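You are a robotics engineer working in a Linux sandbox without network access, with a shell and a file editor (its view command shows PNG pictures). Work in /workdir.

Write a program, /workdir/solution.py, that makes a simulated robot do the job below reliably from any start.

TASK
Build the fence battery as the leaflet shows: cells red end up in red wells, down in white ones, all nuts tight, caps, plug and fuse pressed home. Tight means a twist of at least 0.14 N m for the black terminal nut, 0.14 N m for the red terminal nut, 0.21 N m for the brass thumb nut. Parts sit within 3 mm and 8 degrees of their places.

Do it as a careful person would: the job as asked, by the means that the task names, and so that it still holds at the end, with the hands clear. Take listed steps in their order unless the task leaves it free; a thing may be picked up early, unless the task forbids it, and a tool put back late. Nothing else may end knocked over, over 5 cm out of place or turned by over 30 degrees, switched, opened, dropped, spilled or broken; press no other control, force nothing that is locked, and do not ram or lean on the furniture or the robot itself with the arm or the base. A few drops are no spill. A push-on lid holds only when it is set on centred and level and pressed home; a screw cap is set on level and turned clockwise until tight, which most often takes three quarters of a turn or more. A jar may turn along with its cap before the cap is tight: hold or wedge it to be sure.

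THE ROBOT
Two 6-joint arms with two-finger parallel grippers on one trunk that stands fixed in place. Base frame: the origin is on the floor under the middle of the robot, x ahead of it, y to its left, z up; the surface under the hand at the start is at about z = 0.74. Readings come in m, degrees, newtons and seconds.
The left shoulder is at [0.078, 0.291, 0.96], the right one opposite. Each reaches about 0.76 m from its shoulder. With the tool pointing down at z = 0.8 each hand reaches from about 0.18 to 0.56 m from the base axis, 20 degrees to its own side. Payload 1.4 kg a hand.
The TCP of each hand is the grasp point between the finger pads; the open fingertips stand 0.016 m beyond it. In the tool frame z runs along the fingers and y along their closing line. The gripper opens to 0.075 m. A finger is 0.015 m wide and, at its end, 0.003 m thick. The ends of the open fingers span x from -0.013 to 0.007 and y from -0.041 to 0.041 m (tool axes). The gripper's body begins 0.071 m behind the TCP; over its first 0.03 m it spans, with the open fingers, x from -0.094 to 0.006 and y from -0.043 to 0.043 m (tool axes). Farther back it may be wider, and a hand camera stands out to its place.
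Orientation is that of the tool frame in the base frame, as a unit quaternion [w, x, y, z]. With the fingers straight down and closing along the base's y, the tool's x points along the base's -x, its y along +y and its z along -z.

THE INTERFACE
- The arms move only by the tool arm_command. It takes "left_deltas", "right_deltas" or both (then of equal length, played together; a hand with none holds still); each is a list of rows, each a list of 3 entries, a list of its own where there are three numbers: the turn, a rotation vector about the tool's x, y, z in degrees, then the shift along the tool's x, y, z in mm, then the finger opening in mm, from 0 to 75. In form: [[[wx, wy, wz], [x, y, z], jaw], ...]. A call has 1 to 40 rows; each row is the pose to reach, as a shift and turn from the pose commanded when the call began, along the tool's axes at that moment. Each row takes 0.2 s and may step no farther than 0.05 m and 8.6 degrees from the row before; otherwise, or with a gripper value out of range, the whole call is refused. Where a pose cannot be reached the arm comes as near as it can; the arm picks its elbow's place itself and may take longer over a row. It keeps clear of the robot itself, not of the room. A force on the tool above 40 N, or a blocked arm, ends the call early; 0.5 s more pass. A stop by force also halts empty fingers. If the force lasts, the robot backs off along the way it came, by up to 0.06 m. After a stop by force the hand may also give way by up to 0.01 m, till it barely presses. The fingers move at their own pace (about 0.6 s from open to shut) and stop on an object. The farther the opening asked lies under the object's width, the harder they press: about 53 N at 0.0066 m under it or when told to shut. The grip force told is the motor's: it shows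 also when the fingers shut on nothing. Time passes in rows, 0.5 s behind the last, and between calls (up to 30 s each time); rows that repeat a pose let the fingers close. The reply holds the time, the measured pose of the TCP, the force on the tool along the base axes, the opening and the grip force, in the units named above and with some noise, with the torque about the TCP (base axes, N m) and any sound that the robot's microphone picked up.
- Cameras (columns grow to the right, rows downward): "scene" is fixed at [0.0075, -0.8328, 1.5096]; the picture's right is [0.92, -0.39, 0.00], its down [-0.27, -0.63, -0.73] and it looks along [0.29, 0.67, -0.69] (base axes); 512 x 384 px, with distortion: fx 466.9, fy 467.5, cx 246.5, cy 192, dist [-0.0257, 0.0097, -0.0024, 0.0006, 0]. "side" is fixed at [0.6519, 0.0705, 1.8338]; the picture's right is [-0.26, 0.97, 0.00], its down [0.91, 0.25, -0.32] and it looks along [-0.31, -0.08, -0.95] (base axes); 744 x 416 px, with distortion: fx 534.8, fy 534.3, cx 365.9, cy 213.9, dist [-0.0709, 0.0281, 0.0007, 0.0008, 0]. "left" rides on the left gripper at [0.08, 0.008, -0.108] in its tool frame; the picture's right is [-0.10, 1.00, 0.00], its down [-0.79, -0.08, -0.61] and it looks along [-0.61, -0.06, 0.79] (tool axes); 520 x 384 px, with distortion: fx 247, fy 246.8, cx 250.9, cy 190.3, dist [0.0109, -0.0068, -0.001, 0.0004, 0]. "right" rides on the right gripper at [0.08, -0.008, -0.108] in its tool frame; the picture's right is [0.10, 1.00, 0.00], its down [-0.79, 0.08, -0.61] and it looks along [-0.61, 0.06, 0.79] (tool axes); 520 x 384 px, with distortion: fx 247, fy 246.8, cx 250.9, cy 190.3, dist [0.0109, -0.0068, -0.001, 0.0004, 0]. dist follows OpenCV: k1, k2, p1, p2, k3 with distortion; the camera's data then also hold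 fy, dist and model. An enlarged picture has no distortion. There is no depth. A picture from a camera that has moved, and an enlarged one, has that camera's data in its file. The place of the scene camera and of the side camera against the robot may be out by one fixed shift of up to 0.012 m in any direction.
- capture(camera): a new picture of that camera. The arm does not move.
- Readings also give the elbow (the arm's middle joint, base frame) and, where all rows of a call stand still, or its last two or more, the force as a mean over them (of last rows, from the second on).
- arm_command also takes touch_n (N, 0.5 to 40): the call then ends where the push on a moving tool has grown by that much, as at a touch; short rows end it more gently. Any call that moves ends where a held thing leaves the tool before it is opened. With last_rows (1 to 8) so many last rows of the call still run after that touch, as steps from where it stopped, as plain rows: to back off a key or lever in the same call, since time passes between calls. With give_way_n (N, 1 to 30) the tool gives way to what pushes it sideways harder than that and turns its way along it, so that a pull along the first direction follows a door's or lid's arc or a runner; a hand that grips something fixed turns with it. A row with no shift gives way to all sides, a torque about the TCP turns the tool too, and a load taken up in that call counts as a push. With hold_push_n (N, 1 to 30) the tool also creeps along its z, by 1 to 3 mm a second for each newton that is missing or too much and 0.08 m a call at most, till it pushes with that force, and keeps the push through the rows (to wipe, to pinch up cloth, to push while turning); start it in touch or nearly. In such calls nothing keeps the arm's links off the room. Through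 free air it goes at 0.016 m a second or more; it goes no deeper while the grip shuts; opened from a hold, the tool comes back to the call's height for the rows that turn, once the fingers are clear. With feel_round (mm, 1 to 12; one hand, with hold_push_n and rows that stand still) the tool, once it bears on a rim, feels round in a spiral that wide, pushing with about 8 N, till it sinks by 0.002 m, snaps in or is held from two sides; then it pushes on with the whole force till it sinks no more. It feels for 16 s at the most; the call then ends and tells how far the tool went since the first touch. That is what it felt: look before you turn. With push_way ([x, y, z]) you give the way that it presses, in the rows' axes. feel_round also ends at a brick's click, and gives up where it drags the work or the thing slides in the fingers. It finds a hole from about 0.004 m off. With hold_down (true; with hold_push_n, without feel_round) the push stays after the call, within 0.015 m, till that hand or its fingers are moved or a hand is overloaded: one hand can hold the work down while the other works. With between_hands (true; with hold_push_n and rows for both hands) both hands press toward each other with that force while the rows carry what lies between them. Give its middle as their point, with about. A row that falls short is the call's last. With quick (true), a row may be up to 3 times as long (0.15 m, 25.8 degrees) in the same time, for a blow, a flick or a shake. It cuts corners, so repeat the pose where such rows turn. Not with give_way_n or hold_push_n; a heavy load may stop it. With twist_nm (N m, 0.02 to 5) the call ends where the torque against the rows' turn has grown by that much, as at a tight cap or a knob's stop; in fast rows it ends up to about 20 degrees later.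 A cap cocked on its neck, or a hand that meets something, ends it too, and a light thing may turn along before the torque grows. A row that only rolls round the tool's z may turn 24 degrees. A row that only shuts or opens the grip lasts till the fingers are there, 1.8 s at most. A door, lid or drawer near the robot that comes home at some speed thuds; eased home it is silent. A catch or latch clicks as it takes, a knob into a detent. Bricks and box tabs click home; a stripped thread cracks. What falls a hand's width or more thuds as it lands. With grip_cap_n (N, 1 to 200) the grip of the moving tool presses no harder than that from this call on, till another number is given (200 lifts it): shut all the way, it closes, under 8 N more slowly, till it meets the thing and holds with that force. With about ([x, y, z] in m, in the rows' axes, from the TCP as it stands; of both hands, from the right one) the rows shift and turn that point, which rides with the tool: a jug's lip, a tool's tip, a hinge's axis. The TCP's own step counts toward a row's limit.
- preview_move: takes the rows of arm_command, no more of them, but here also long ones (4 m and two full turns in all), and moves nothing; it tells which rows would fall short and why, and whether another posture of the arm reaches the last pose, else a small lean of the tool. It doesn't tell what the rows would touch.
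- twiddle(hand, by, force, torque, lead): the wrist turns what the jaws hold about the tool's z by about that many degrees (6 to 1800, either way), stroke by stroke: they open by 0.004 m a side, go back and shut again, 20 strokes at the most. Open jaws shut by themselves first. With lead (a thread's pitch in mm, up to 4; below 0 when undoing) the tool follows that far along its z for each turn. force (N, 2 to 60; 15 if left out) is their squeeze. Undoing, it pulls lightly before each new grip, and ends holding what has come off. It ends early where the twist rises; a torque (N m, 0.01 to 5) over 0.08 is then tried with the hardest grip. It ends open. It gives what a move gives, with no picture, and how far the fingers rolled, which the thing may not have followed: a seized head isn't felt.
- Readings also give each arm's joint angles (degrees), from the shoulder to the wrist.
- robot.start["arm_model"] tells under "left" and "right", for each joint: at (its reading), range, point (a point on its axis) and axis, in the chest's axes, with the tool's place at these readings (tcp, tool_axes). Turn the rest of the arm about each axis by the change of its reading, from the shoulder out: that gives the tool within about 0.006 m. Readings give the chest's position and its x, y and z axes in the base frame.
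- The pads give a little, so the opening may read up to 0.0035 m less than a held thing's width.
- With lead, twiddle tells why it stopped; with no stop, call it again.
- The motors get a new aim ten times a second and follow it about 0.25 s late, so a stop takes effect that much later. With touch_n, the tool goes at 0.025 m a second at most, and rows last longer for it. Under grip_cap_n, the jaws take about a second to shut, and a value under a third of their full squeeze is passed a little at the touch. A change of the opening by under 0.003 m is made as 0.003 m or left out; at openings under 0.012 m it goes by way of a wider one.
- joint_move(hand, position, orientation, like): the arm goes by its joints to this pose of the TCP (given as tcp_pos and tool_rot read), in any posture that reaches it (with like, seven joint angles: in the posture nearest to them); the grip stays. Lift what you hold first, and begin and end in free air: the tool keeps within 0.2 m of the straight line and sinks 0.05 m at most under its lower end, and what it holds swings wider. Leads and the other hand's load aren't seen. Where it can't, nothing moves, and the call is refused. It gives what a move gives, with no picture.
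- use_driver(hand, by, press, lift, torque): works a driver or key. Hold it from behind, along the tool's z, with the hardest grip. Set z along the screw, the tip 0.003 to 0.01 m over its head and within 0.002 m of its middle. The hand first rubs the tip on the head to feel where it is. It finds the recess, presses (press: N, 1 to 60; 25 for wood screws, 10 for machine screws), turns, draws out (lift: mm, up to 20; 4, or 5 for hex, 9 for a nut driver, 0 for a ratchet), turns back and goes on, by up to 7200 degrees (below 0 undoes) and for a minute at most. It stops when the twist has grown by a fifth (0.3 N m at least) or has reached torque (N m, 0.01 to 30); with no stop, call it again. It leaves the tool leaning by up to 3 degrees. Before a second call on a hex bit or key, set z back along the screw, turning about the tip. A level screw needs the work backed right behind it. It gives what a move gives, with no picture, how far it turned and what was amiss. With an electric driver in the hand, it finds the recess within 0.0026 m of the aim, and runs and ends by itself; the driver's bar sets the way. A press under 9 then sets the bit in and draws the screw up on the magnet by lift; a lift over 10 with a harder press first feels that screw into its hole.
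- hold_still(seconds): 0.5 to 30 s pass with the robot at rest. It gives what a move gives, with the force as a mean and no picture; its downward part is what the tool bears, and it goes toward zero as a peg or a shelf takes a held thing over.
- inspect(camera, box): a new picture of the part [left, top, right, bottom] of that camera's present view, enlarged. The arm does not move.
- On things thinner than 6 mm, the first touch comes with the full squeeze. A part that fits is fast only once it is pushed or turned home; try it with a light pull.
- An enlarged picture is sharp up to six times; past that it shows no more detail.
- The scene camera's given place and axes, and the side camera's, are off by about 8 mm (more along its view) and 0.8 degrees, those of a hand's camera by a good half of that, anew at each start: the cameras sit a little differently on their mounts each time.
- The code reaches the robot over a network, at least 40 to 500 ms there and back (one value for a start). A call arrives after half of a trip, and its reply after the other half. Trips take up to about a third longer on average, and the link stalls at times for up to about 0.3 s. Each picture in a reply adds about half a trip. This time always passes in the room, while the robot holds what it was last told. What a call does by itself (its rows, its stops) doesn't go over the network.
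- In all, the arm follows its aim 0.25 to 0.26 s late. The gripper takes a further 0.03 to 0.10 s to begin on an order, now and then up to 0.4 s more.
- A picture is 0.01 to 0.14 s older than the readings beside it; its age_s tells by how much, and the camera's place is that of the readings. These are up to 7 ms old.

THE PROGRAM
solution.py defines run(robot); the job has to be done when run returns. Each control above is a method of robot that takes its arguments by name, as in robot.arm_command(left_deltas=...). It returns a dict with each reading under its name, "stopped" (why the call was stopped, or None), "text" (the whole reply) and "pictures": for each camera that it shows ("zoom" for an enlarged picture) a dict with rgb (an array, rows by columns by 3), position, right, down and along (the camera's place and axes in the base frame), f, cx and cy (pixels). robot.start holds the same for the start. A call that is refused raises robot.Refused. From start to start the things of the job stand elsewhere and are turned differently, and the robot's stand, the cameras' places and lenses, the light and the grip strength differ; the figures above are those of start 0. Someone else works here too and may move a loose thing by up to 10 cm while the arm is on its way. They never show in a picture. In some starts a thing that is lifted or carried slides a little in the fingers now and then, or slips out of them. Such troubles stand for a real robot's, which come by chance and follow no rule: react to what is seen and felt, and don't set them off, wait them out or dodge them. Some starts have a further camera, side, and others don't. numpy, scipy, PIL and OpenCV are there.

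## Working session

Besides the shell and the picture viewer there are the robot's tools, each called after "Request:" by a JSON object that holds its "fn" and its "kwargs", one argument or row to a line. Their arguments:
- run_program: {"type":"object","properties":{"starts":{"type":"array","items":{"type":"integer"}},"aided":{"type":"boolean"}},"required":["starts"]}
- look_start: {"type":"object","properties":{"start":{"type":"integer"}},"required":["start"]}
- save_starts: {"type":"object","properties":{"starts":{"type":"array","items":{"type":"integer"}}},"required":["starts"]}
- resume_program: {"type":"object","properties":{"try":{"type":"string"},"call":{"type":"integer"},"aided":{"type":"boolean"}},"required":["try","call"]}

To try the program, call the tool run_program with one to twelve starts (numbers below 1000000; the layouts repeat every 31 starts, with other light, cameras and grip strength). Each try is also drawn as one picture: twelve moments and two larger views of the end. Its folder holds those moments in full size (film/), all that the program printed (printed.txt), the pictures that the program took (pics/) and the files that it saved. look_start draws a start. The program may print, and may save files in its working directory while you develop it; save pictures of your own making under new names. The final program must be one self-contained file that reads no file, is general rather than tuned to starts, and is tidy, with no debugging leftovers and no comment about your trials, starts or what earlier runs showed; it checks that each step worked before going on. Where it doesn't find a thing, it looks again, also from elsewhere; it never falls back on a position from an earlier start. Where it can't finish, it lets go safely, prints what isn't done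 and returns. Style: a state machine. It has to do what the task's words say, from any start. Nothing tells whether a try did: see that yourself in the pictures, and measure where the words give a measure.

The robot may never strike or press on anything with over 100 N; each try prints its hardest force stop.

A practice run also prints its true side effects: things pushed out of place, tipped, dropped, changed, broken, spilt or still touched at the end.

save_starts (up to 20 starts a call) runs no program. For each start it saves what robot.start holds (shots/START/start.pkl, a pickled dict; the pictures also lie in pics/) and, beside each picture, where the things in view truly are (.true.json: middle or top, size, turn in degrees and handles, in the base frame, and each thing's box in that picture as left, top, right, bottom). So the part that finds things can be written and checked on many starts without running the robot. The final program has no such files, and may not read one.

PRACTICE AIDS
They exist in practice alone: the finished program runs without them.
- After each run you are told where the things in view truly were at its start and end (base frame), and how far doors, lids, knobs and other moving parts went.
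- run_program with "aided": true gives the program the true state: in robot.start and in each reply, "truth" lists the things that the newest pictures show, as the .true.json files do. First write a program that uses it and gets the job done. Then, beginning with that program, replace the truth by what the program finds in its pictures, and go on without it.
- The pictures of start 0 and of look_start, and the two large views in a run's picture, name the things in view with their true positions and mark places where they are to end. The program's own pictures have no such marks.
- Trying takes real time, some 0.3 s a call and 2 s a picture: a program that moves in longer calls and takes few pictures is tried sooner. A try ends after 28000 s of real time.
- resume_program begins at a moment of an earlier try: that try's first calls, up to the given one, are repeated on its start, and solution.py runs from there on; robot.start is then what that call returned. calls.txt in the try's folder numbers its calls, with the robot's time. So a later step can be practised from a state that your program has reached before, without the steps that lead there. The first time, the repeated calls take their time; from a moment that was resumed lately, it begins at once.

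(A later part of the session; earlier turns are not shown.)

```bash
cd /workdir && cat src/a_geom.py src/b_models.py src/c_vision.py
```

```text
import cv2
import numpy as np
from scipy.spatial import ConvexHull
from scipy.spatial.transform import Rotation

MM = 1e-3
DEG = np.pi / 180
UP = np.array([0., 0., 1.])
TABLE_Z = 0.740
TRAY_Z = 0.749


class Trouble(Exception):
    """A step did not work."""


# ---------------------------------------------------------------- rigid motions

def skew(v):
    return np.array([[0, -v[2], v[1]], [v[2], 0, -v[0]], [-v[1], v[0], 0]])


def turn(v):
    """Rotation matrix of a rotation vector."""
    angle = np.sqrt(v[0] ** 2 + v[1] ** 2 + v[2] ** 2)
    if angle < 1e-12:
        return np.eye(3)
    k = skew(v) / angle
    return np.eye(3) + np.sin(angle) * k + (1 - np.cos(angle)) * k @ k


def rotvec(rot):
    return Rotation.from_matrix(rot).as_rotvec()


def frame(pos=(0, 0, 0), rot=np.eye(3)):
    m = np.eye(4)
    m[:3, :3], m[:3, 3] = rot, pos
    return m


def level(pos, yaw=0.):
    return frame(pos, turn(UP * yaw))


def inv(m):
    return frame(-m[:3, :3].T @ m[:3, 3], m[:3, :3].T)


def apply(m, points):
    return np.asarray(points) @ m[:3, :3].T + m[:3, 3]


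def screw(x):
    return frame(x[:3], turn(x[3:]))


def gap(a, b):
    """Shift and turn from frame a to frame b, along the outer axes."""
    return np.r_[b[:3, 3] - a[:3, 3], rotvec(b[:3, :3] @ a[:3, :3].T)]


def moved(m, x):
    """Frame m shifted (and, with six numbers, turned about its origin) along the outer axes."""
    return frame(m[:3, 3] + x[:3], turn(x[3:]) @ m[:3, :3] if len(x) > 3 else m[:3, :3])


def yaw_of(m):
    return np.arctan2(m[1, 0], m[0, 0])


def lean_of(m):
    return np.arccos(np.clip(m[2, 2], -1, 1))


def wrap(angle, period=2 * np.pi):
    return (angle + period / 2) % period - period / 2


def unit(v):
    return v / (np.linalg.norm(v, axis=-1, keepdims=True) + 1e-12)


def pointing(yaw, tilt):
    """Tool axes: fingers down, tilted ahead along the heading yaw, closing line level."""
    return turn(UP * yaw) @ turn([0, -tilt, 0]) @ np.diag([-1., 1., -1.])


# ---------------------------------------------------------------- solids and ray casting

COLOURS = dict(
    yellow=(225, 195, 50), red=(200, 50, 45), white=(230, 230, 225), black=(55, 52, 52),
    steel=(160, 155, 155), blue=(55, 105, 180), brass=(175, 135, 45), copper=(190, 105, 50),
    green=(40, 170, 75), orange=(240, 125, 35), wood=(215, 165, 105), table=(105, 135, 105),
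    glass=(165, 180, 185), finger=(60, 60, 63))


class Prism:
    """An upright cylinder (size: radius) or box (size: two half widths), given in mm.

    edges names the outlines that show in pictures: top, bottom, sides, hole."""

    def __init__(self, size, z0, z1, colour, at=(0, 0), hole=0, edges='ts'):
        self.size, self.hole, self.at = (np.array(v, float) * MM for v in (size, hole, at))
        self.round = self.size.ndim == 0
        self.z0, self.z1, self.colour, self.edges = z0 * MM, z1 * MM, colour, edges

    @staticmethod
    def _between(start, way, low, high):
        way = np.where(np.abs(way) < 1e-9, 1e-9, way)
        a, b = (low - start) / way, (high - start) / way
        return np.minimum(a, b), np.maximum(a, b)

    def _walls(self, eye, rays, size):
        q = eye[:2] - self.at
        if not self.round:
            a, b = self._between(q, rays[:, :2], -size, size)
            return a.max(1), b.min(1)
        a, b = (rays[:, :2] ** 2).sum(1) + 1e-12, rays[:, :2] @ q
        disc = b * b - a * (q @ q - size ** 2)
        root = np.sqrt(np.maximum(disc, 0))
        return np.where(disc > 0, (-b - root) / a, np.inf), (-b + root) / a

    def hit(self, eye, rays):
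        """Where the rays enter and leave, and how bright the face is that they meet."""
        a, b = self._walls(eye, rays, self.size)
        za, zb = self._between(eye[2], rays[:, 2], self.z0, self.z1)
        enter, shade = np.maximum(a, za), np.where(za > a, 1., .75)
        if self.hole.any():
            h0, h1 = self._walls(eye, rays, self.hole)
            inside = (h0 <= enter) & (enter < h1)
            enter, shade = np.where(inside, h1, enter), np.where(inside, .5, shade)
        return enter, np.minimum(b, zb), shade

    def _loop(self, size, z, step):
        if self.round:
            a = np.linspace(0, 2 * np.pi, max(13, int(2 * np.pi * size / step)))
            ring = self.at + size * np.c_[np.cos(a), np.sin(a)]
            p = np.c_[ring, np.full(len(a), z)][:-1]
            return [(p, np.c_[-np.sin(a), np.cos(a), 0 * a][:-1])]
        c = self.at + size * np.array([[1, 1], [-1, 1], [-1, -1], [1, -1], [1, 1]])
        return [segment([*p, z], [*q, z], step) for p, q in zip(c, c[1:])]

    def outline(self, eye, step):
        parts = []
        for key, size, z in (('t', self.size, self.z1), ('b', self.size, self.z0), ('h', self.hole, self.z1)):
            if key in self.edges:
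                parts += self._loop(size, z, step)
        if 's' in self.edges:
            q = eye[:2] - self.at
            if not self.round:
                feet = self.size * np.array([[1, 1], [-1, 1], [-1, -1], [1, -1]])
            elif np.linalg.norm(q) > 1.2 * self.size:
                a = np.arctan2(q[1], q[0]) + np.array([1, -1]) * np.arccos(self.size / np.linalg.norm(q))
                feet = self.size * np.c_[np.cos(a), np.sin(a)]
            else:
                feet = np.zeros((0, 2))
            parts += [segment([*c, self.z0], [*c, self.z1], step) for c in feet + self.at]
        return parts

    def distance(self, points):
        q = points[..., :2] - self.at
        side = (np.linalg.norm(q, axis=-1, keepdims=True) if self.round else np.abs(q)) - self.size
        z = points[..., 2:]
        d = np.concatenate([side, np.maximum(self.z0 - z, z - self.z1)], -1)
        return np.linalg.norm(np.maximum(d, 0), axis=-1) + np.minimum(d.max(-1), 0)


class Hull:
    """The convex solid round some corners (mm), with the lines of it that show in pictures."""

    def __init__(self, corners, colour, lines=()):
        self.planes = np.unique(ConvexHull(np.array(corners) * MM).equations.round(7), axis=0)
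        self.colour, self.lines = colour, np.array(lines, float) * MM

    def hit(self, eye, rays):
        slope = rays @ self.planes[:, :3].T
        slope = np.where(np.abs(slope) < 1e-9, 1e-9, slope)
        t = -(self.planes[:, :3] @ eye + self.planes[:, 3]) / slope
        return np.where(slope < 0, t, -np.inf).max(1), np.where(slope > 0, t, np.inf).min(1), np.ones(len(rays))

    def outline(self, eye, step):
        return [segment(a, b, step) for a, b in self.lines]

    def distance(self, points):
        return (points @ self.planes[:, :3].T + self.planes[:, 3]).max(-1)


def segment(a, b, step):
    a, b = np.array(a), np.array(b)
    n = max(1, int(np.linalg.norm(b - a) / step))
    return a + np.outer((np.arange(n) + .5) / n, b - a), np.tile(unit(b - a), (n, 1))


def cast(scene, eye, rays):
    """Distance and plain colour of what the rays meet first in a list of (pose, solids)."""
    depth, colour = np.full(len(rays), np.inf), np.full((len(rays), 3), 110.)
    for pose, solids in scene:
        start, ways = apply(inv(pose), eye), rays @ pose[:3, :3]
        for solid in solids:
            enter, leave, shade = solid.hit(start, ways)
            first = (enter < leave) & (enter > 0) & (enter < depth)
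            depth[first] = enter[first]
            colour[first] = np.outer(shade[first], COLOURS[solid.colour])
    return depth, colour


def distance(scene, points):
    """How far each point is from the nearest solid of the scene."""
    nearest = np.full(points.shape[:-1], np.inf)
    for pose, solids in scene:
        local = apply(inv(pose), points)
        for solid in solids:
            nearest = np.minimum(nearest, solid.distance(local))
    return nearest


# ---------------------------------------------------------------- the things (mm)

WELLS = [((x, y), colour) for x in (50, 2) for y, colour in ((76, 'red'), (28, 'white'), (-28, 'red'), (-76, 'white'))]
POSTS = [(26, 52), (26, -52)]
TERMINALS = dict(black=(-62, 98.2), red=(-62, -98.2))
SOCKET, FUSE_SLOT = (-62, -34.1), (-62, 34.1)

HOLDER = [Prism((85, 135), 0, 4, 'steel', edges='t'), Prism((52, 105), 4, 12.2, 'black', (26, 0), edges='t'),
          Prism((21.9, 124.5), 4, 47, 'yellow', (-62, 0)),
          Prism(12.5, 47, 61.2, 'steel', SOCKET, hole=8, edges='th'), Prism((5.4, 15.1), 47, 62, 'black', FUSE_SLOT, edges='tsb')]
HOLDER += [Prism(21, 12.2, 33, colour, at, hole=15.8, edges='tsh') for at, colour in WELLS]
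HOLDER += [s for at in POSTS for s in (Prism((5.7, 5.7), 12.2, 90.3, 'black', at), Prism(3.8, 90.3, 129, 'steel', at))]
HOLDER += [s for colour, at in TERMINALS.items()
           for s in (Prism(15.5, 47, 50.6, colour, at, edges='tb'), Prism(3, 47, 65, 'brass', at, edges=''))]
TABLE = (np.eye(4), [Prism((3000, 3000), 700, TABLE_Z / MM, 'table', edges='')])


def gripper_shadow(opening, rim=3):
    """Solids that cover all that the gripper hides from its camera."""
    corners = [(x, y, 16 + rim) for x in (7 + rim, -13 - rim) for y in (-rim, 3 + rim)]
    corners += [(x, y, -75) for x in (7 + rim, -94) for y in (-rim, 32 + rim)]
    fingers = [Hull([(x, side * (opening / 2 + y), z) for x, y, z in corners], 'finger') for side in (1, -1)]
    return fingers + [Prism((55, 90), -200, -62, 'finger', (-45, 0), edges='')]


CORNERS = np.array([(x, y, z) for x in (-85, 85) for y in (-135, 135) for z in (0, 50)]) * MM


# ---------------------------------------------------------------- pictures

class View:
    """A picture without distortion and the pose of the camera that took it."""

    def __init__(self, picture):
        self.rgb, self.f = picture['rgb'], picture['f']
        self.centre = np.array([picture['cx'], picture['cy']])
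        if 'dist' in picture:
            lens = np.array([[self.f, 0, picture['cx']], [0, picture['fy'], picture['cy']], [0, 0, 1]])
            plain = np.array([[self.f, 0, picture['cx']], [0, self.f, picture['cy']], [0, 0, 1]])
            self.rgb = cv2.undistort(self.rgb, lens, np.array(picture['dist'], float), None, plain)
        axes = np.c_[picture['right'], picture['down'], picture['along']]
        self.read = frame(picture['position'], Rotation.from_matrix(axes).as_matrix())
        self.pose = self.read
        self.smooth = cv2.GaussianBlur(self.rgb.astype(np.float32), (0, 0), .8)
        self.riders = []

    def pixels(self, points):
        q = apply(inv(self.pose), points)
        return self.centre + self.f * q[..., :2] / np.maximum(q[..., 2:], MM)

    def rays(self, uv):
        uv = np.reshape(uv, (-1, 2))
        return unit(np.c_[(uv - self.centre) / self.f, np.ones(len(uv))] @ self.pose[:3, :3].T)

    def ground(self, uv, z):
        """The points at height z that these pixels show."""
        rays, eye = self.rays(uv), self.pose[:3, 3]
        return eye + rays * ((z - eye[2]) / np.minimum(rays[:, 2:], -.05))

    def colours(self, uv):
        uv = uv.astype(np.float32)
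        return cv2.remap(self.smooth, uv[..., 0], uv[..., 1], cv2.INTER_LINEAR, borderMode=cv2.BORDER_REPLICATE)

    def inside(self, uv, rim=3):
        return (uv > rim).all(-1) & (uv < np.array(self.rgb.shape[1::-1]) - 1 - rim).all(-1)

    def carried(self):
        """The solids that ride with the camera: the fingers and what they hold."""
        return [(self.pose @ pose, solids) for pose, solids in self.riders]


class Edges:
    """Points on the outline of a thing that a view should show, with the colour step across each."""

    def __init__(self, view, pose, solids, others, step):
        eye = view.pose[:3, 3]
        parts = [(*part, np.full(len(part[0]), k)) for k, solid in enumerate(solids)
                 for part in solid.outline(apply(inv(pose), eye), step)]
        points, along, owner = (np.concatenate(x) for x in zip(*parts))
        world = apply(pose, points)
        uv = view.pixels(world)
        keep = view.inside(uv) & ((world - eye) @ view.pose[:3, 2] > .02)
        points, along, owner, world, uv = (x[keep] for x in (points, along, owner, world, uv))
        normal = unit(view.pixels(apply(pose, points + along * 1e-4)) - uv)[:, ::-1] * [-1, 1]
        probes = np.vstack([uv + normal * side for side in (.3, -.3, 2.5, -2.5)])
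        depth, colour = cast([(pose, solids)] + others + view.carried(), eye, view.rays(probes))
        depth, colour = depth.reshape(4, -1), colour.reshape(4, -1, 3)
        far, change = np.linalg.norm(world - eye, axis=1), colour[0] - colour[1]
        keep = ((depth[:2].max(0) > far - 1.5 * MM) & (depth[:2].min(0) > far - 4 * MM)
                & (np.linalg.norm(change, axis=1) > 45) & (np.abs(colour[:2] - colour[2:]).sum((0, 2)) < 1))
        self.view, self.pose = view, pose
        self.points, self.owner, self.uv, self.normal, self.change = (
            x[keep] for x in (points, owner, uv, normal, unit(change)))

    def __len__(self):
        return len(self.points)

    def _step(self, a, b):
        return ((a - b) / ((a + b).mean(2, keepdims=True) + 60) * self.change[:, None]).sum(2)

    def peaks(self, reach):
        """Offsets across the outline at which the picture has such a step, and how clear each is."""
        offsets = np.arange(-reach - 2, reach + 2.1, .5)
        line = self.view.colours(self.uv[:, None] + self.normal[:, None] * offsets[:, None])
        step = np.maximum(self._step(line[:, 4:], line[:, :-4]), 0)
        a, m, b = step[:, :-2], step[:, 1:-1], step[:, 2:]
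        peak = (m > a) & (m >= b) & (m > .025)
        place = offsets[3:-3] + peak * .25 * (a - b) / np.minimum(a + b - 2 * m, -1e-6)
        return place, peak * np.minimum(m / .15, 1) * np.minimum(m / (m.max(1, keepdims=True) + 1e-6) + .3, 1)

    def slopes(self):
        """Pixels across the outline for each unit of shift and turn of the thing."""
        return np.stack([((self.view.pixels(apply(self.pose @ screw(x), self.points)) - self.uv) * self.normal).sum(1)
                         for x in np.eye(6) * 1e-5], 1) / 1e-5

    def best_shift(self, reach, stride):
        """The shift in the picture at which the outline fits best, and how well (0 to 1)."""
        if len(self) < 8:
            return np.zeros(2), 0.
        steps = np.arange(-int(reach / stride), int(reach / stride) + 1) * stride
        shifts = np.stack(np.meshgrid(steps, steps), -1).reshape(-1, 2)
        at, across = self.uv[:, None] + shifts, self.normal[:, None] * max(stride, 1.5)
        step = self._step(self.view.colours(at + across), self.view.colours(at - across))
        score = np.clip(step / .2, -.4, 1).mean(0)
        return shifts[score.argmax()], score.max()


class Fit:
    """The pose near a guess at which a thing's outline meets the edges in one or more views.

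    spread holds the expected error of the guess along and about the thing's own axes."""

    def __init__(self, views, guess, solids, others, spread, reaches=(10, 5, 3), step=3 * MM):
        self.pose, self.score, self.info, self.count = guess, 0., np.zeros((6, 6)), 0
        prior, drift = np.diag(1 / np.asarray(spread, float) ** 2), np.zeros(6)
        for reach in reaches:
            self.edges = [e for e in (Edges(v, self.pose, solids, others, step) for v in views) if len(e)]
            self.count = sum(map(len, self.edges))
            if self.count < 8:
                self.score = 0.
                return
            place, weight = (np.concatenate(x) for x in zip(*(e.peaks(reach) for e in self.edges)))
            slopes, x = np.concatenate([e.slopes() for e in self.edges]), np.zeros(6)
            for blur in np.geomspace(reach * .6, max(.6, reach * .15), 8):
                w = weight * np.exp(-.5 * ((place - (slopes @ x)[:, None]) / blur) ** 2)
                total = w.sum(1)
                self.found = total / (total + .15)
                weighted = slopes.T * self.found / (blur ** 2 + .3)
                self.info = weighted @ slopes
                x = np.linalg.solve(self.info + prior, weighted @ ((w * place).sum(1) / (total + 1e-9)) - prior @ drift)
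            self.pose = self.pose @ screw(x)
            drift = gap(np.eye(4), inv(guess) @ self.pose)
            self.score = float(self.found.mean())
```

```bash
cd /workdir && cat src/d_arm.py src/e_find.py src/f_job.py dev/rec.py dev/mont.py
```

```text
# ---------------------------------------------------------------- one arm

JOINTS = [0, 1, 3, 4, 5, 6]
DEAD_BAND = np.array([.25, 1.2, 1.1, .75, .25, .6]) * DEG
CAMERA_SIZE = np.array([520, 384])


class Chain:
    """Forward kinematics as the motors tell it."""

    def __init__(self, start, side):
        model, chest = start['arm_model'][side], np.array(start['chest position'])
        self.zero = np.array(model['at'])[JOINTS] * DEG
        self.low, self.high = (np.array(model['range'])[JOINTS] * DEG).T
        self.points, self.axes = np.array(model['point'])[JOINTS] + chest, unit(np.array(model['axis'])[JOINTS])
        self.tool = frame(model['tcp'] + chest, Rotation.from_matrix(np.transpose(model['tool_axes'])).as_matrix())

    def forward(self, q):
        """The tool's pose, and the joints' points and axes."""
        rot, pos, points, axes = np.eye(3), np.zeros(3), np.empty((6, 3)), np.empty((6, 3))
        for i in range(6):
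            points[i], axes[i] = rot @ self.points[i] + pos, rot @ self.axes[i]
            rot = rot @ turn(self.axes[i] * (q[i] - self.zero[i]))
            pos = points[i] - rot @ self.points[i]
        return frame(pos, rot) @ self.tool, points, axes

    def jacobian(self, q):
        pose, points, axes = self.forward(q)
        return pose, np.vstack([np.cross(axes, pose[:3, 3] - points).T, axes.T])

    def inverse(self, goal, q):
        """Joint angles near q for a pose, and by how much they miss it."""
        weight = np.array([1, 1, 1, .2, .2, .2])
        for _ in range(25):
            pose, jac = self.jacobian(q)
            miss, jac = gap(pose, goal) * weight, jac * weight[:, None]
            step = np.linalg.solve(jac.T @ jac + 1e-5 * np.eye(6), jac.T @ miss)
            last, q = q, np.clip(q + step * min(1, .5 / (np.abs(step).max() + 1e-9)), self.low, self.high)
            if np.abs(q - last).max() < 2e-5:
                break
        return q, np.linalg.norm(miss)


class Calibration:
    """Where the hand's camera truly is at given motor angles, learnt from views of a known thing.

    The unknowns: the arm's base, the camera's mount, and for each joint an offset, its play and a ripple."""

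    SPREAD = np.r_[30 * MM, 30 * MM, 10 * MM, .8 * DEG, .8 * DEG, 4 * DEG, [3 * MM] * 3, [.5 * DEG] * 3,
                   np.array([1, 1, 1, 3, 3, 3]) * DEG, [.04 * DEG] * 6, [.15 * DEG] * 12]
    USUAL = np.r_[np.zeros(18), np.array([.17, .06, .01, .02, .095, .07]) * DEG, np.zeros(12)]
    NOISE = np.r_[[.4 * MM] * 3, [.07 * DEG] * 3]

    def __init__(self, chain, mount):
        self.chain, self.mount = chain, mount
        self.x, self.seen = self.USUAL.copy(), []

    @staticmethod
    def _terms(q, way):
        return np.hstack([np.eye(6), np.diag(-way), np.diag(np.sin(2 * q)), np.diag(np.cos(2 * q))])

    def offsets(self, q, way):
        return self._terms(q, way) @ self.x[12:]

    def base(self):
        foot = frame(self.chain.points[0])
        return foot @ screw(self.x[:6]) @ inv(foot)

    def true_mount(self):
        return self.mount @ screw(self.x[6:12])

    def camera(self, q, way):
        return self.base() @ self.chain.forward(q + self.offsets(q, way))[0] @ self.true_mount()

    def _slopes(self, q, way):
        pose, base = self.camera(q, way), self.base()
        _, points, axes = self.chain.forward(q + self.offsets(q, way))
        points, axes = apply(base, points), axes @ base[:3, :3].T
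        joints = np.vstack([np.cross(axes, pose[:3, 3] - points).T, axes.T])
        foot = np.eye(6)
        foot[:3, 3:] = -skew(pose[:3, 3] - points[0])
        return pose, np.hstack([foot, np.kron(np.eye(2), pose[:3, :3]), joints @ self._terms(q, way)])

    def learn(self, q, way, pose, covariance):
        self.seen = self.seen[:14] + self.seen[14:][-45:]
        self.seen.append((q, way, pose, np.linalg.inv(covariance + np.diag(self.NOISE ** 2))))
        for _ in range(3 if len(self.seen) < 6 else 1):
            normal, pull = np.diag(self.SPREAD ** -2.), (self.USUAL - self.x) / self.SPREAD ** 2
            for q, way, pose, weight in self.seen:
                guess, slopes = self._slopes(q, way)
                miss = gap(guess, pose)
                trust = 1 / (1 + miss @ weight @ miss / 40) if len(self.seen) > 5 else 1
                normal += trust * slopes.T @ weight @ slopes
                pull += trust * slopes.T @ weight @ miss
            self.x = self.x + np.linalg.solve(normal, pull)


class Arm:
    """Moves one arm in true coordinates and takes pictures with its camera."""

    def __init__(self, robot, side):
        self.robot, self.side, self.sign = robot, side, 1 if side == 'left' else -1
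        self.chain = Chain(robot.start, side)
        self.q, self.way, self.jaw, self.load = self.chain.zero, np.zeros(6), 75., None
        self._note(robot.start)
        self.aim = self.q.copy()
        first = View(robot.start['pictures'][side])
        self.lens = first.f, first.centre
        self.mount = inv(self.chain.forward(self.q)[0]) @ first.read
        self.calibration = Calibration(self.chain, self.mount)
        self.tool_in_camera = inv(self.mount)

    # -- readings

    def _note(self, reply):
        self.reply = reply
        q = np.array(reply[self.side + '_joint angles'])[JOINTS] * DEG
        pose, jac = self.chain.jacobian(q)
        miss = reply[self.side + '_tcp_pos'] - pose[:3, 3]
        self.q = q + jac[:3].T @ np.linalg.solve(jac[:3] @ jac[:3].T + .02 * np.eye(3), miss)
        self.opening = reply[self.side + '_opening'] / MM
        self.force = np.array(reply.get(self.side + '_mean force', reply[self.side + '_force']))

    def tool_at(self, q, way=np.zeros(6)):
        return self.calibration.camera(q, way) @ self.tool_in_camera

    def tool(self):
        return self.tool_at(self.q, self.way)

    def solve(self, goal, near=None, way=np.zeros(6)):
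        """Motor angles that put the true tool at goal, and by how much they miss it."""
        cal = self.calibration
        plain = inv(cal.base()) @ goal @ inv(cal.true_mount() @ self.tool_in_camera)
        near = self.aim if near is None else near
        link, miss = self.chain.inverse(plain, near + cal.offsets(near, way))
        q = link - cal.offsets(link - cal.offsets(link, way), way)
        return q, miss + np.maximum(np.maximum(self.chain.low - q, q - self.chain.high), 0).max() * .2

    # -- motion

    def send(self, aims, jaw=None, **options):
        """Play a list of aims for the motors, one row each; True if they all ran."""
        self.jaw = self.jaw if jaw is None else float(np.clip(jaw, 0, 75))
        for i in range(0, len(aims), 40):
            chunk, back = aims[i:i + 40], inv(self.chain.forward(self.aim)[0])
            steps = [back @ self.chain.forward(q)[0] for q in chunk]
            rows = [[(rotvec(s[:3, :3]) / DEG).tolist(), (s[:3, 3] / MM).tolist(), self.jaw] for s in steps]
            self._note(self.robot.arm_command(**{self.side + '_deltas': rows}, **options))
            for before, after in zip([self.aim] + chunk, chunk):
                self.way = np.clip(self.way + (after - before) / (DEAD_BAND + .1 * DEG), -1, 1)
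            self.aim = chunk[-1]
            if self.reply['stopped']:
                self.aim = self.q.copy()
                return False
        return True

    def rows(self, waypoints, pace=1.):
        """Aims along straight lines in joint space, in steps that a row may take."""
        aims, last = [], self.aim
        for q in waypoints:
            jac = self.chain.jacobian((q + last) / 2)[1] @ (q - last)
            size = max(np.linalg.norm(jac[:3]) / .036, np.linalg.norm(jac[3:]) / (7 * DEG), np.abs(q - last).max() / .16)
            n = max(1, int(np.ceil(size / pace)))
            aims += [last + (q - last) * k / n for k in range(1, n + 1)]
            last = q
        return aims

    def line(self, start, goal, q, step=.02):
        """Motor angles along the straight way between two true poses."""
        way, path = gap(start, goal), []
        n = max(1, int(np.ceil(max(np.linalg.norm(way[:3]) / step, np.linalg.norm(way[3:]) / (7 * DEG)))))
        for k in range(1, n + 1):
            q = self.solve(moved(start, way * k / n), q)[0]
            path.append(q)
        return path

    def set_jaw(self, jaw, rows=3, **options):
        self.send([self.aim] * rows, jaw, **options)

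    # -- pictures

    def look(self, points=None, zoom=6.):
        """A picture, enlarged round the given true points if there are any."""
        f, centre = self.lens
        low, high = np.zeros(2), CAMERA_SIZE
        if points is not None:
            p = apply(inv(self.calibration.camera(self.q, self.way)), points)
            uv = np.clip(centre + f * p[:, :2] / np.maximum(p[:, 2:], .02), 0, CAMERA_SIZE)
            half = CAMERA_SIZE / 2 * np.clip((np.ptp(uv, axis=0) / CAMERA_SIZE).max(), 1 / zoom, 1)
            middle = np.clip((uv.min(0) + uv.max(0)) / 2, half, CAMERA_SIZE - half)
            low, high = middle - half, middle + half
        view = View(self.robot.inspect(camera=self.side, box=[round(v) for v in (*low, *high)])['pictures']['zoom'])
        view.q, view.way = self.chain.inverse(view.read @ inv(self.mount), self.q)[0], self.way.copy()
        view.pose = self.calibration.camera(view.q, view.way)
        view.riders = [(self.tool_in_camera, gripper_shadow(self.opening))]
        if self.load:
            view.riders.append((self.tool_in_camera @ self.load.in_hand, self.load.solids))
        return view


# ---------------------------------------------------------------- finding things

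def blobs(mask, least):
    """The pixel coordinates of each patch in a mask, the largest first."""
    count, labels, stats, _ = cv2.connectedComponentsWithStats(mask.astype(np.uint8))
    order = sorted(range(1, count), key=lambda k: -stats[k, cv2.CC_STAT_AREA])
    return [np.argwhere(labels == k)[:, ::-1].astype(float) for k in order if stats[k, cv2.CC_STAT_AREA] >= least]


def slide(view, pose, shift):
    """A pose moved on its own level so that it shows that many pixels away."""
    return moved(pose, view.ground(view.pixels(pose[:3, 3]) + shift, pose[2, 3])[0] - pose[:3, 3])


def spot_holder(view):
    """The holder as this view shows it, found by its yellow rail with no guess; None if it isn't there."""
    r, g, b = view.smooth.transpose(2, 0, 1)
    yellow = cv2.morphologyEx(((b < .5 * g) & (g > .66 * r) & (g < 1.1 * r) & (r > 60)).astype(np.uint8),
                              cv2.MORPH_CLOSE, np.ones((7, 7), np.uint8))
    found = []
    for patch in blobs(yellow, 300)[:3]:
        points = view.ground(patch, TABLE_Z + .035)
        corners = cv2.boxPoints(cv2.minAreaRect(points[:, :2].astype(np.float32)))
        long_side = max(corners[1] - corners[0], corners[2] - corners[1], key=np.linalg.norm)
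        yaw = wrap(np.arctan2(long_side[1], long_side[0]) - np.pi / 2, np.pi)
        tries = []
        for extra in np.array([-6, 0, 6]) * DEG:
            guess = level([*corners.mean(0), TABLE_Z], yaw + extra) @ frame([.068, 0, 0])
            shift, score = Edges(view, guess, HOLDER, [TABLE], 5 * MM).best_shift(36, 3)
            tries.append((score, slide(view, guess, shift)))
        for _, guess in sorted(tries, key=lambda t: -t[0])[:2]:
            found.append(Fit([view], guess, HOLDER, [], [.03] * 3 + [.08] * 3, (16, 10, 7, 5, 3)))
        if max(f.score for f in found) > .68:
            break
    best = max(found, key=lambda f: f.score, default=None)
    return best if best and best.score > .6 and best.count > 300 else None


# ---------------------------------------------------------------- the job

class Bench:
    """What is known of the table, and the arms that work on it."""

    def __init__(self, robot):
        self.robot = robot
        self.left, self.right = Arm(robot, 'left'), Arm(robot, 'right')
        self.holder = None
        self.parts = []

    def scene(self, but=None):
        return [TABLE] + [(p.pose, p.solids) for p in self.parts if p is not but and p.pose is not None]

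    def fly(self, arm, goal, jaw=None):
        q, _ = arm.solve(goal)
        arm.send(arm.rows([q]) + [q] * 2, jaw)

    def park(self, arm):
        self.fly(arm, frame([.24, arm.sign * .44, .97], pointing(arm.sign * 20 * DEG, 5 * DEG)))

    def learn_from(self, arm, view, fit):
        """Tell the arm's calibration where this fit of the holder puts its camera."""
        pose = self.holder @ inv(fit.pose) @ view.pose
        lever = np.eye(6)
        lever[:3, 3:] = -skew(pose[:3, 3] - self.holder[:3, 3])
        lever = lever @ np.kron(np.eye(2), self.holder[:3, :3])
        arm.calibration.learn(view.q, view.way, pose, 6 * lever @ np.linalg.inv(fit.info + np.eye(6)) @ lever.T)
        view.pose = pose

    def gaze(self, arm, target, heading, tilt, roll, far):
        """A tool pose from which the camera sees the target clear of the fingers; None if there is none."""
        bearing = target - arm.chain.points[0]
        rot = pointing(np.arctan2(bearing[1], bearing[0]) + heading * DEG, tilt * DEG) @ turn([roll * DEG, 0, 0])
        pos = target - rot @ (unit(np.array([-.33, 0, .94])) * far + arm.mount[:3, 3])
        pos[2] = max(pos[2], .915)
        q, miss = arm.solve(frame(pos, rot), arm.chain.zero)
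        free = np.minimum(q - arm.chain.low, arm.chain.high - q).min()
        return frame(pos, rot) if miss < .2 * MM and free > 4 * DEG and pos[0] > .22 else None

    def find_holder(self):
        arm = self.right
        for pos, yaw, tilt in (((.32, -.12, .98), 0, 18), ((.28, -.2, .97), 0, 3), ((.42, -.08, .98), 0, 25),
                               ((.32, -.02, .97), 0, 12), ((.34, -.3, .98), 0, 20)):
            self.fly(arm, frame(pos, pointing(yaw * DEG, tilt * DEG)))
            view = arm.look()
            fit = spot_holder(view)
            if fit:
                tcp = frame(arm.tool()[:3, 3])
                upright = tcp @ frame(rot=turn(np.cross(fit.pose[:3, 2], UP))) @ inv(tcp) @ fit.pose
                self.holder = level([*upright[:2, 3], TABLE_Z], yaw_of(upright))
                self.learn_from(arm, view, fit)
                return
        raise Trouble('the cell holder was not found')

    def calibrate(self, arm):
        target = apply(self.holder, [-.01, 0, .03])
        for heading, tilt, roll, far in ((0, 20, 0, .33), (35, 30, -6, .3), (60, 8, 6, .27), (20, 0, -6, .26), (0, 36, 6, .28),
                                         (-25, 5, 6, .3), (-60, 10, -6, .27), (-40, 30, 0, .3), (0, 12, 0, .23)):
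            goals = (self.gaze(arm, target, heading, tilt + more, roll, far + more * .002) for more in range(0, 40, 6))
            goal = next((g for g in goals if g is not None), None)
            if goal is None:
                continue
            self.fly(arm, goal)
            view = arm.look(apply(self.holder, CORNERS * 1.15) if arm.calibration.seen else None)
            fit = Fit([view], self.holder, HOLDER, [], [.01] * 3 + [.03] * 3, (14, 8, 5, 3)) if arm.calibration.seen else None
            if not fit or fit.score < .62:
                fit = spot_holder(view)
            if fit:
                self.learn_from(arm, view, fit)
        if len(arm.calibration.seen) < 4:
            raise Trouble(f'the {arm.side} camera saw too little of the holder')

"""dev wrapper: logs views, fits and calls"""
import sys,pickle,time; sys.path[:0]=['/workdir','/workdir/dev']
import core; from core import *
np.set_printoptions(precision=2,suppress=True,linewidth=200)
LOG=open('log.txt','w'); VIEWS=[]
def log(*a): print(*a,file=LOG,flush=True)
def v6(x): return np.r_[x[:3]*1000,x[3:]/DEG]
_look=Arm.look
def look(s,*a,**k):
    v=_look(s,*a,**k); v.n=len(VIEWS); v.side=s.side; v.opening=s.opening; v.tic=s.tool_in_camera; VIEWS.append(v); return v
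Arm.look=look
_learn=Bench.learn_from
def learn(s,arm,view,fit):
    p=view.pose; _learn(s,arm,view,fit); log('  learn',view.n,arm.side,'score %.2f n %d'%(fit.score,fit.count),v6(gap(p@arm.tool_in_camera,view.pose@arm.tool_in_camera)))
Bench.learn_from=learn
def dump(b,**extra):
    for v in VIEWS: v.smooth=None
    pickle.dump(dict(views=VIEWS,holder=b.holder,cal={a.side:a.calibration for a in(b.left,b.right)},**extra),open('data.pkl','wb'))
import sys,cv2,numpy as np,pickle
def mont(ims,cols,out,scale=1,w=None):
    H=max(i.shape[0] for i in ims);W=max(i.shape[1] for i in ims)
    ims=[cv2.copyMakeBorder(i,0,H-i.shape[0],0,W-i.shape[1],cv2.BORDER_CONSTANT) for i in ims]
    while len(ims)%cols: ims.append(ims[0]*0)
    m=np.vstack([np.hstack(ims[i:i+cols]) for i in range(0,len(ims),cols)])
    if scale!=1: m=cv2.resize(m,None,fx=scale,fy=scale,interpolation=cv2.INTER_CUBIC if scale>1 else cv2.INTER_AREA)
    cv2.imwrite(out,m)
if __name__=='__main__':
    import glob
    d=glob.glob(f'/workdir/runs/{sys.argv[1]}*')[0]; fs=sorted(glob.glob(d+'/pics/*.png')); fs=[f for f in fs if '/000_' not in f]
    idx=eval('np.r_['+sys.argv[2]+']'); ims=[]
    for i in idx:
        im=cv2.imread(fs[i]); cv2.putText(im,str(i),(3,18),0,.6,(0,255,255),2); ims.append(im)
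    mont(ims,int(sys.argv[3]),'/workdir/v/a.png',float(sys.argv[4]) if len(sys.argv)>4 else 1)
```

```bash
cd /workdir && python3 dev/mont.py 010 10:26 4 0.9 && cp v/a.png v/a1.png && python3 dev/mont.py 010 26:43 4 0.9 && cp v/a.png v/a2.png && python3 dev/mont.py 010 52:75 5 0.75 && cp v/a.png v/a3.png
```

```text
(no output)
```

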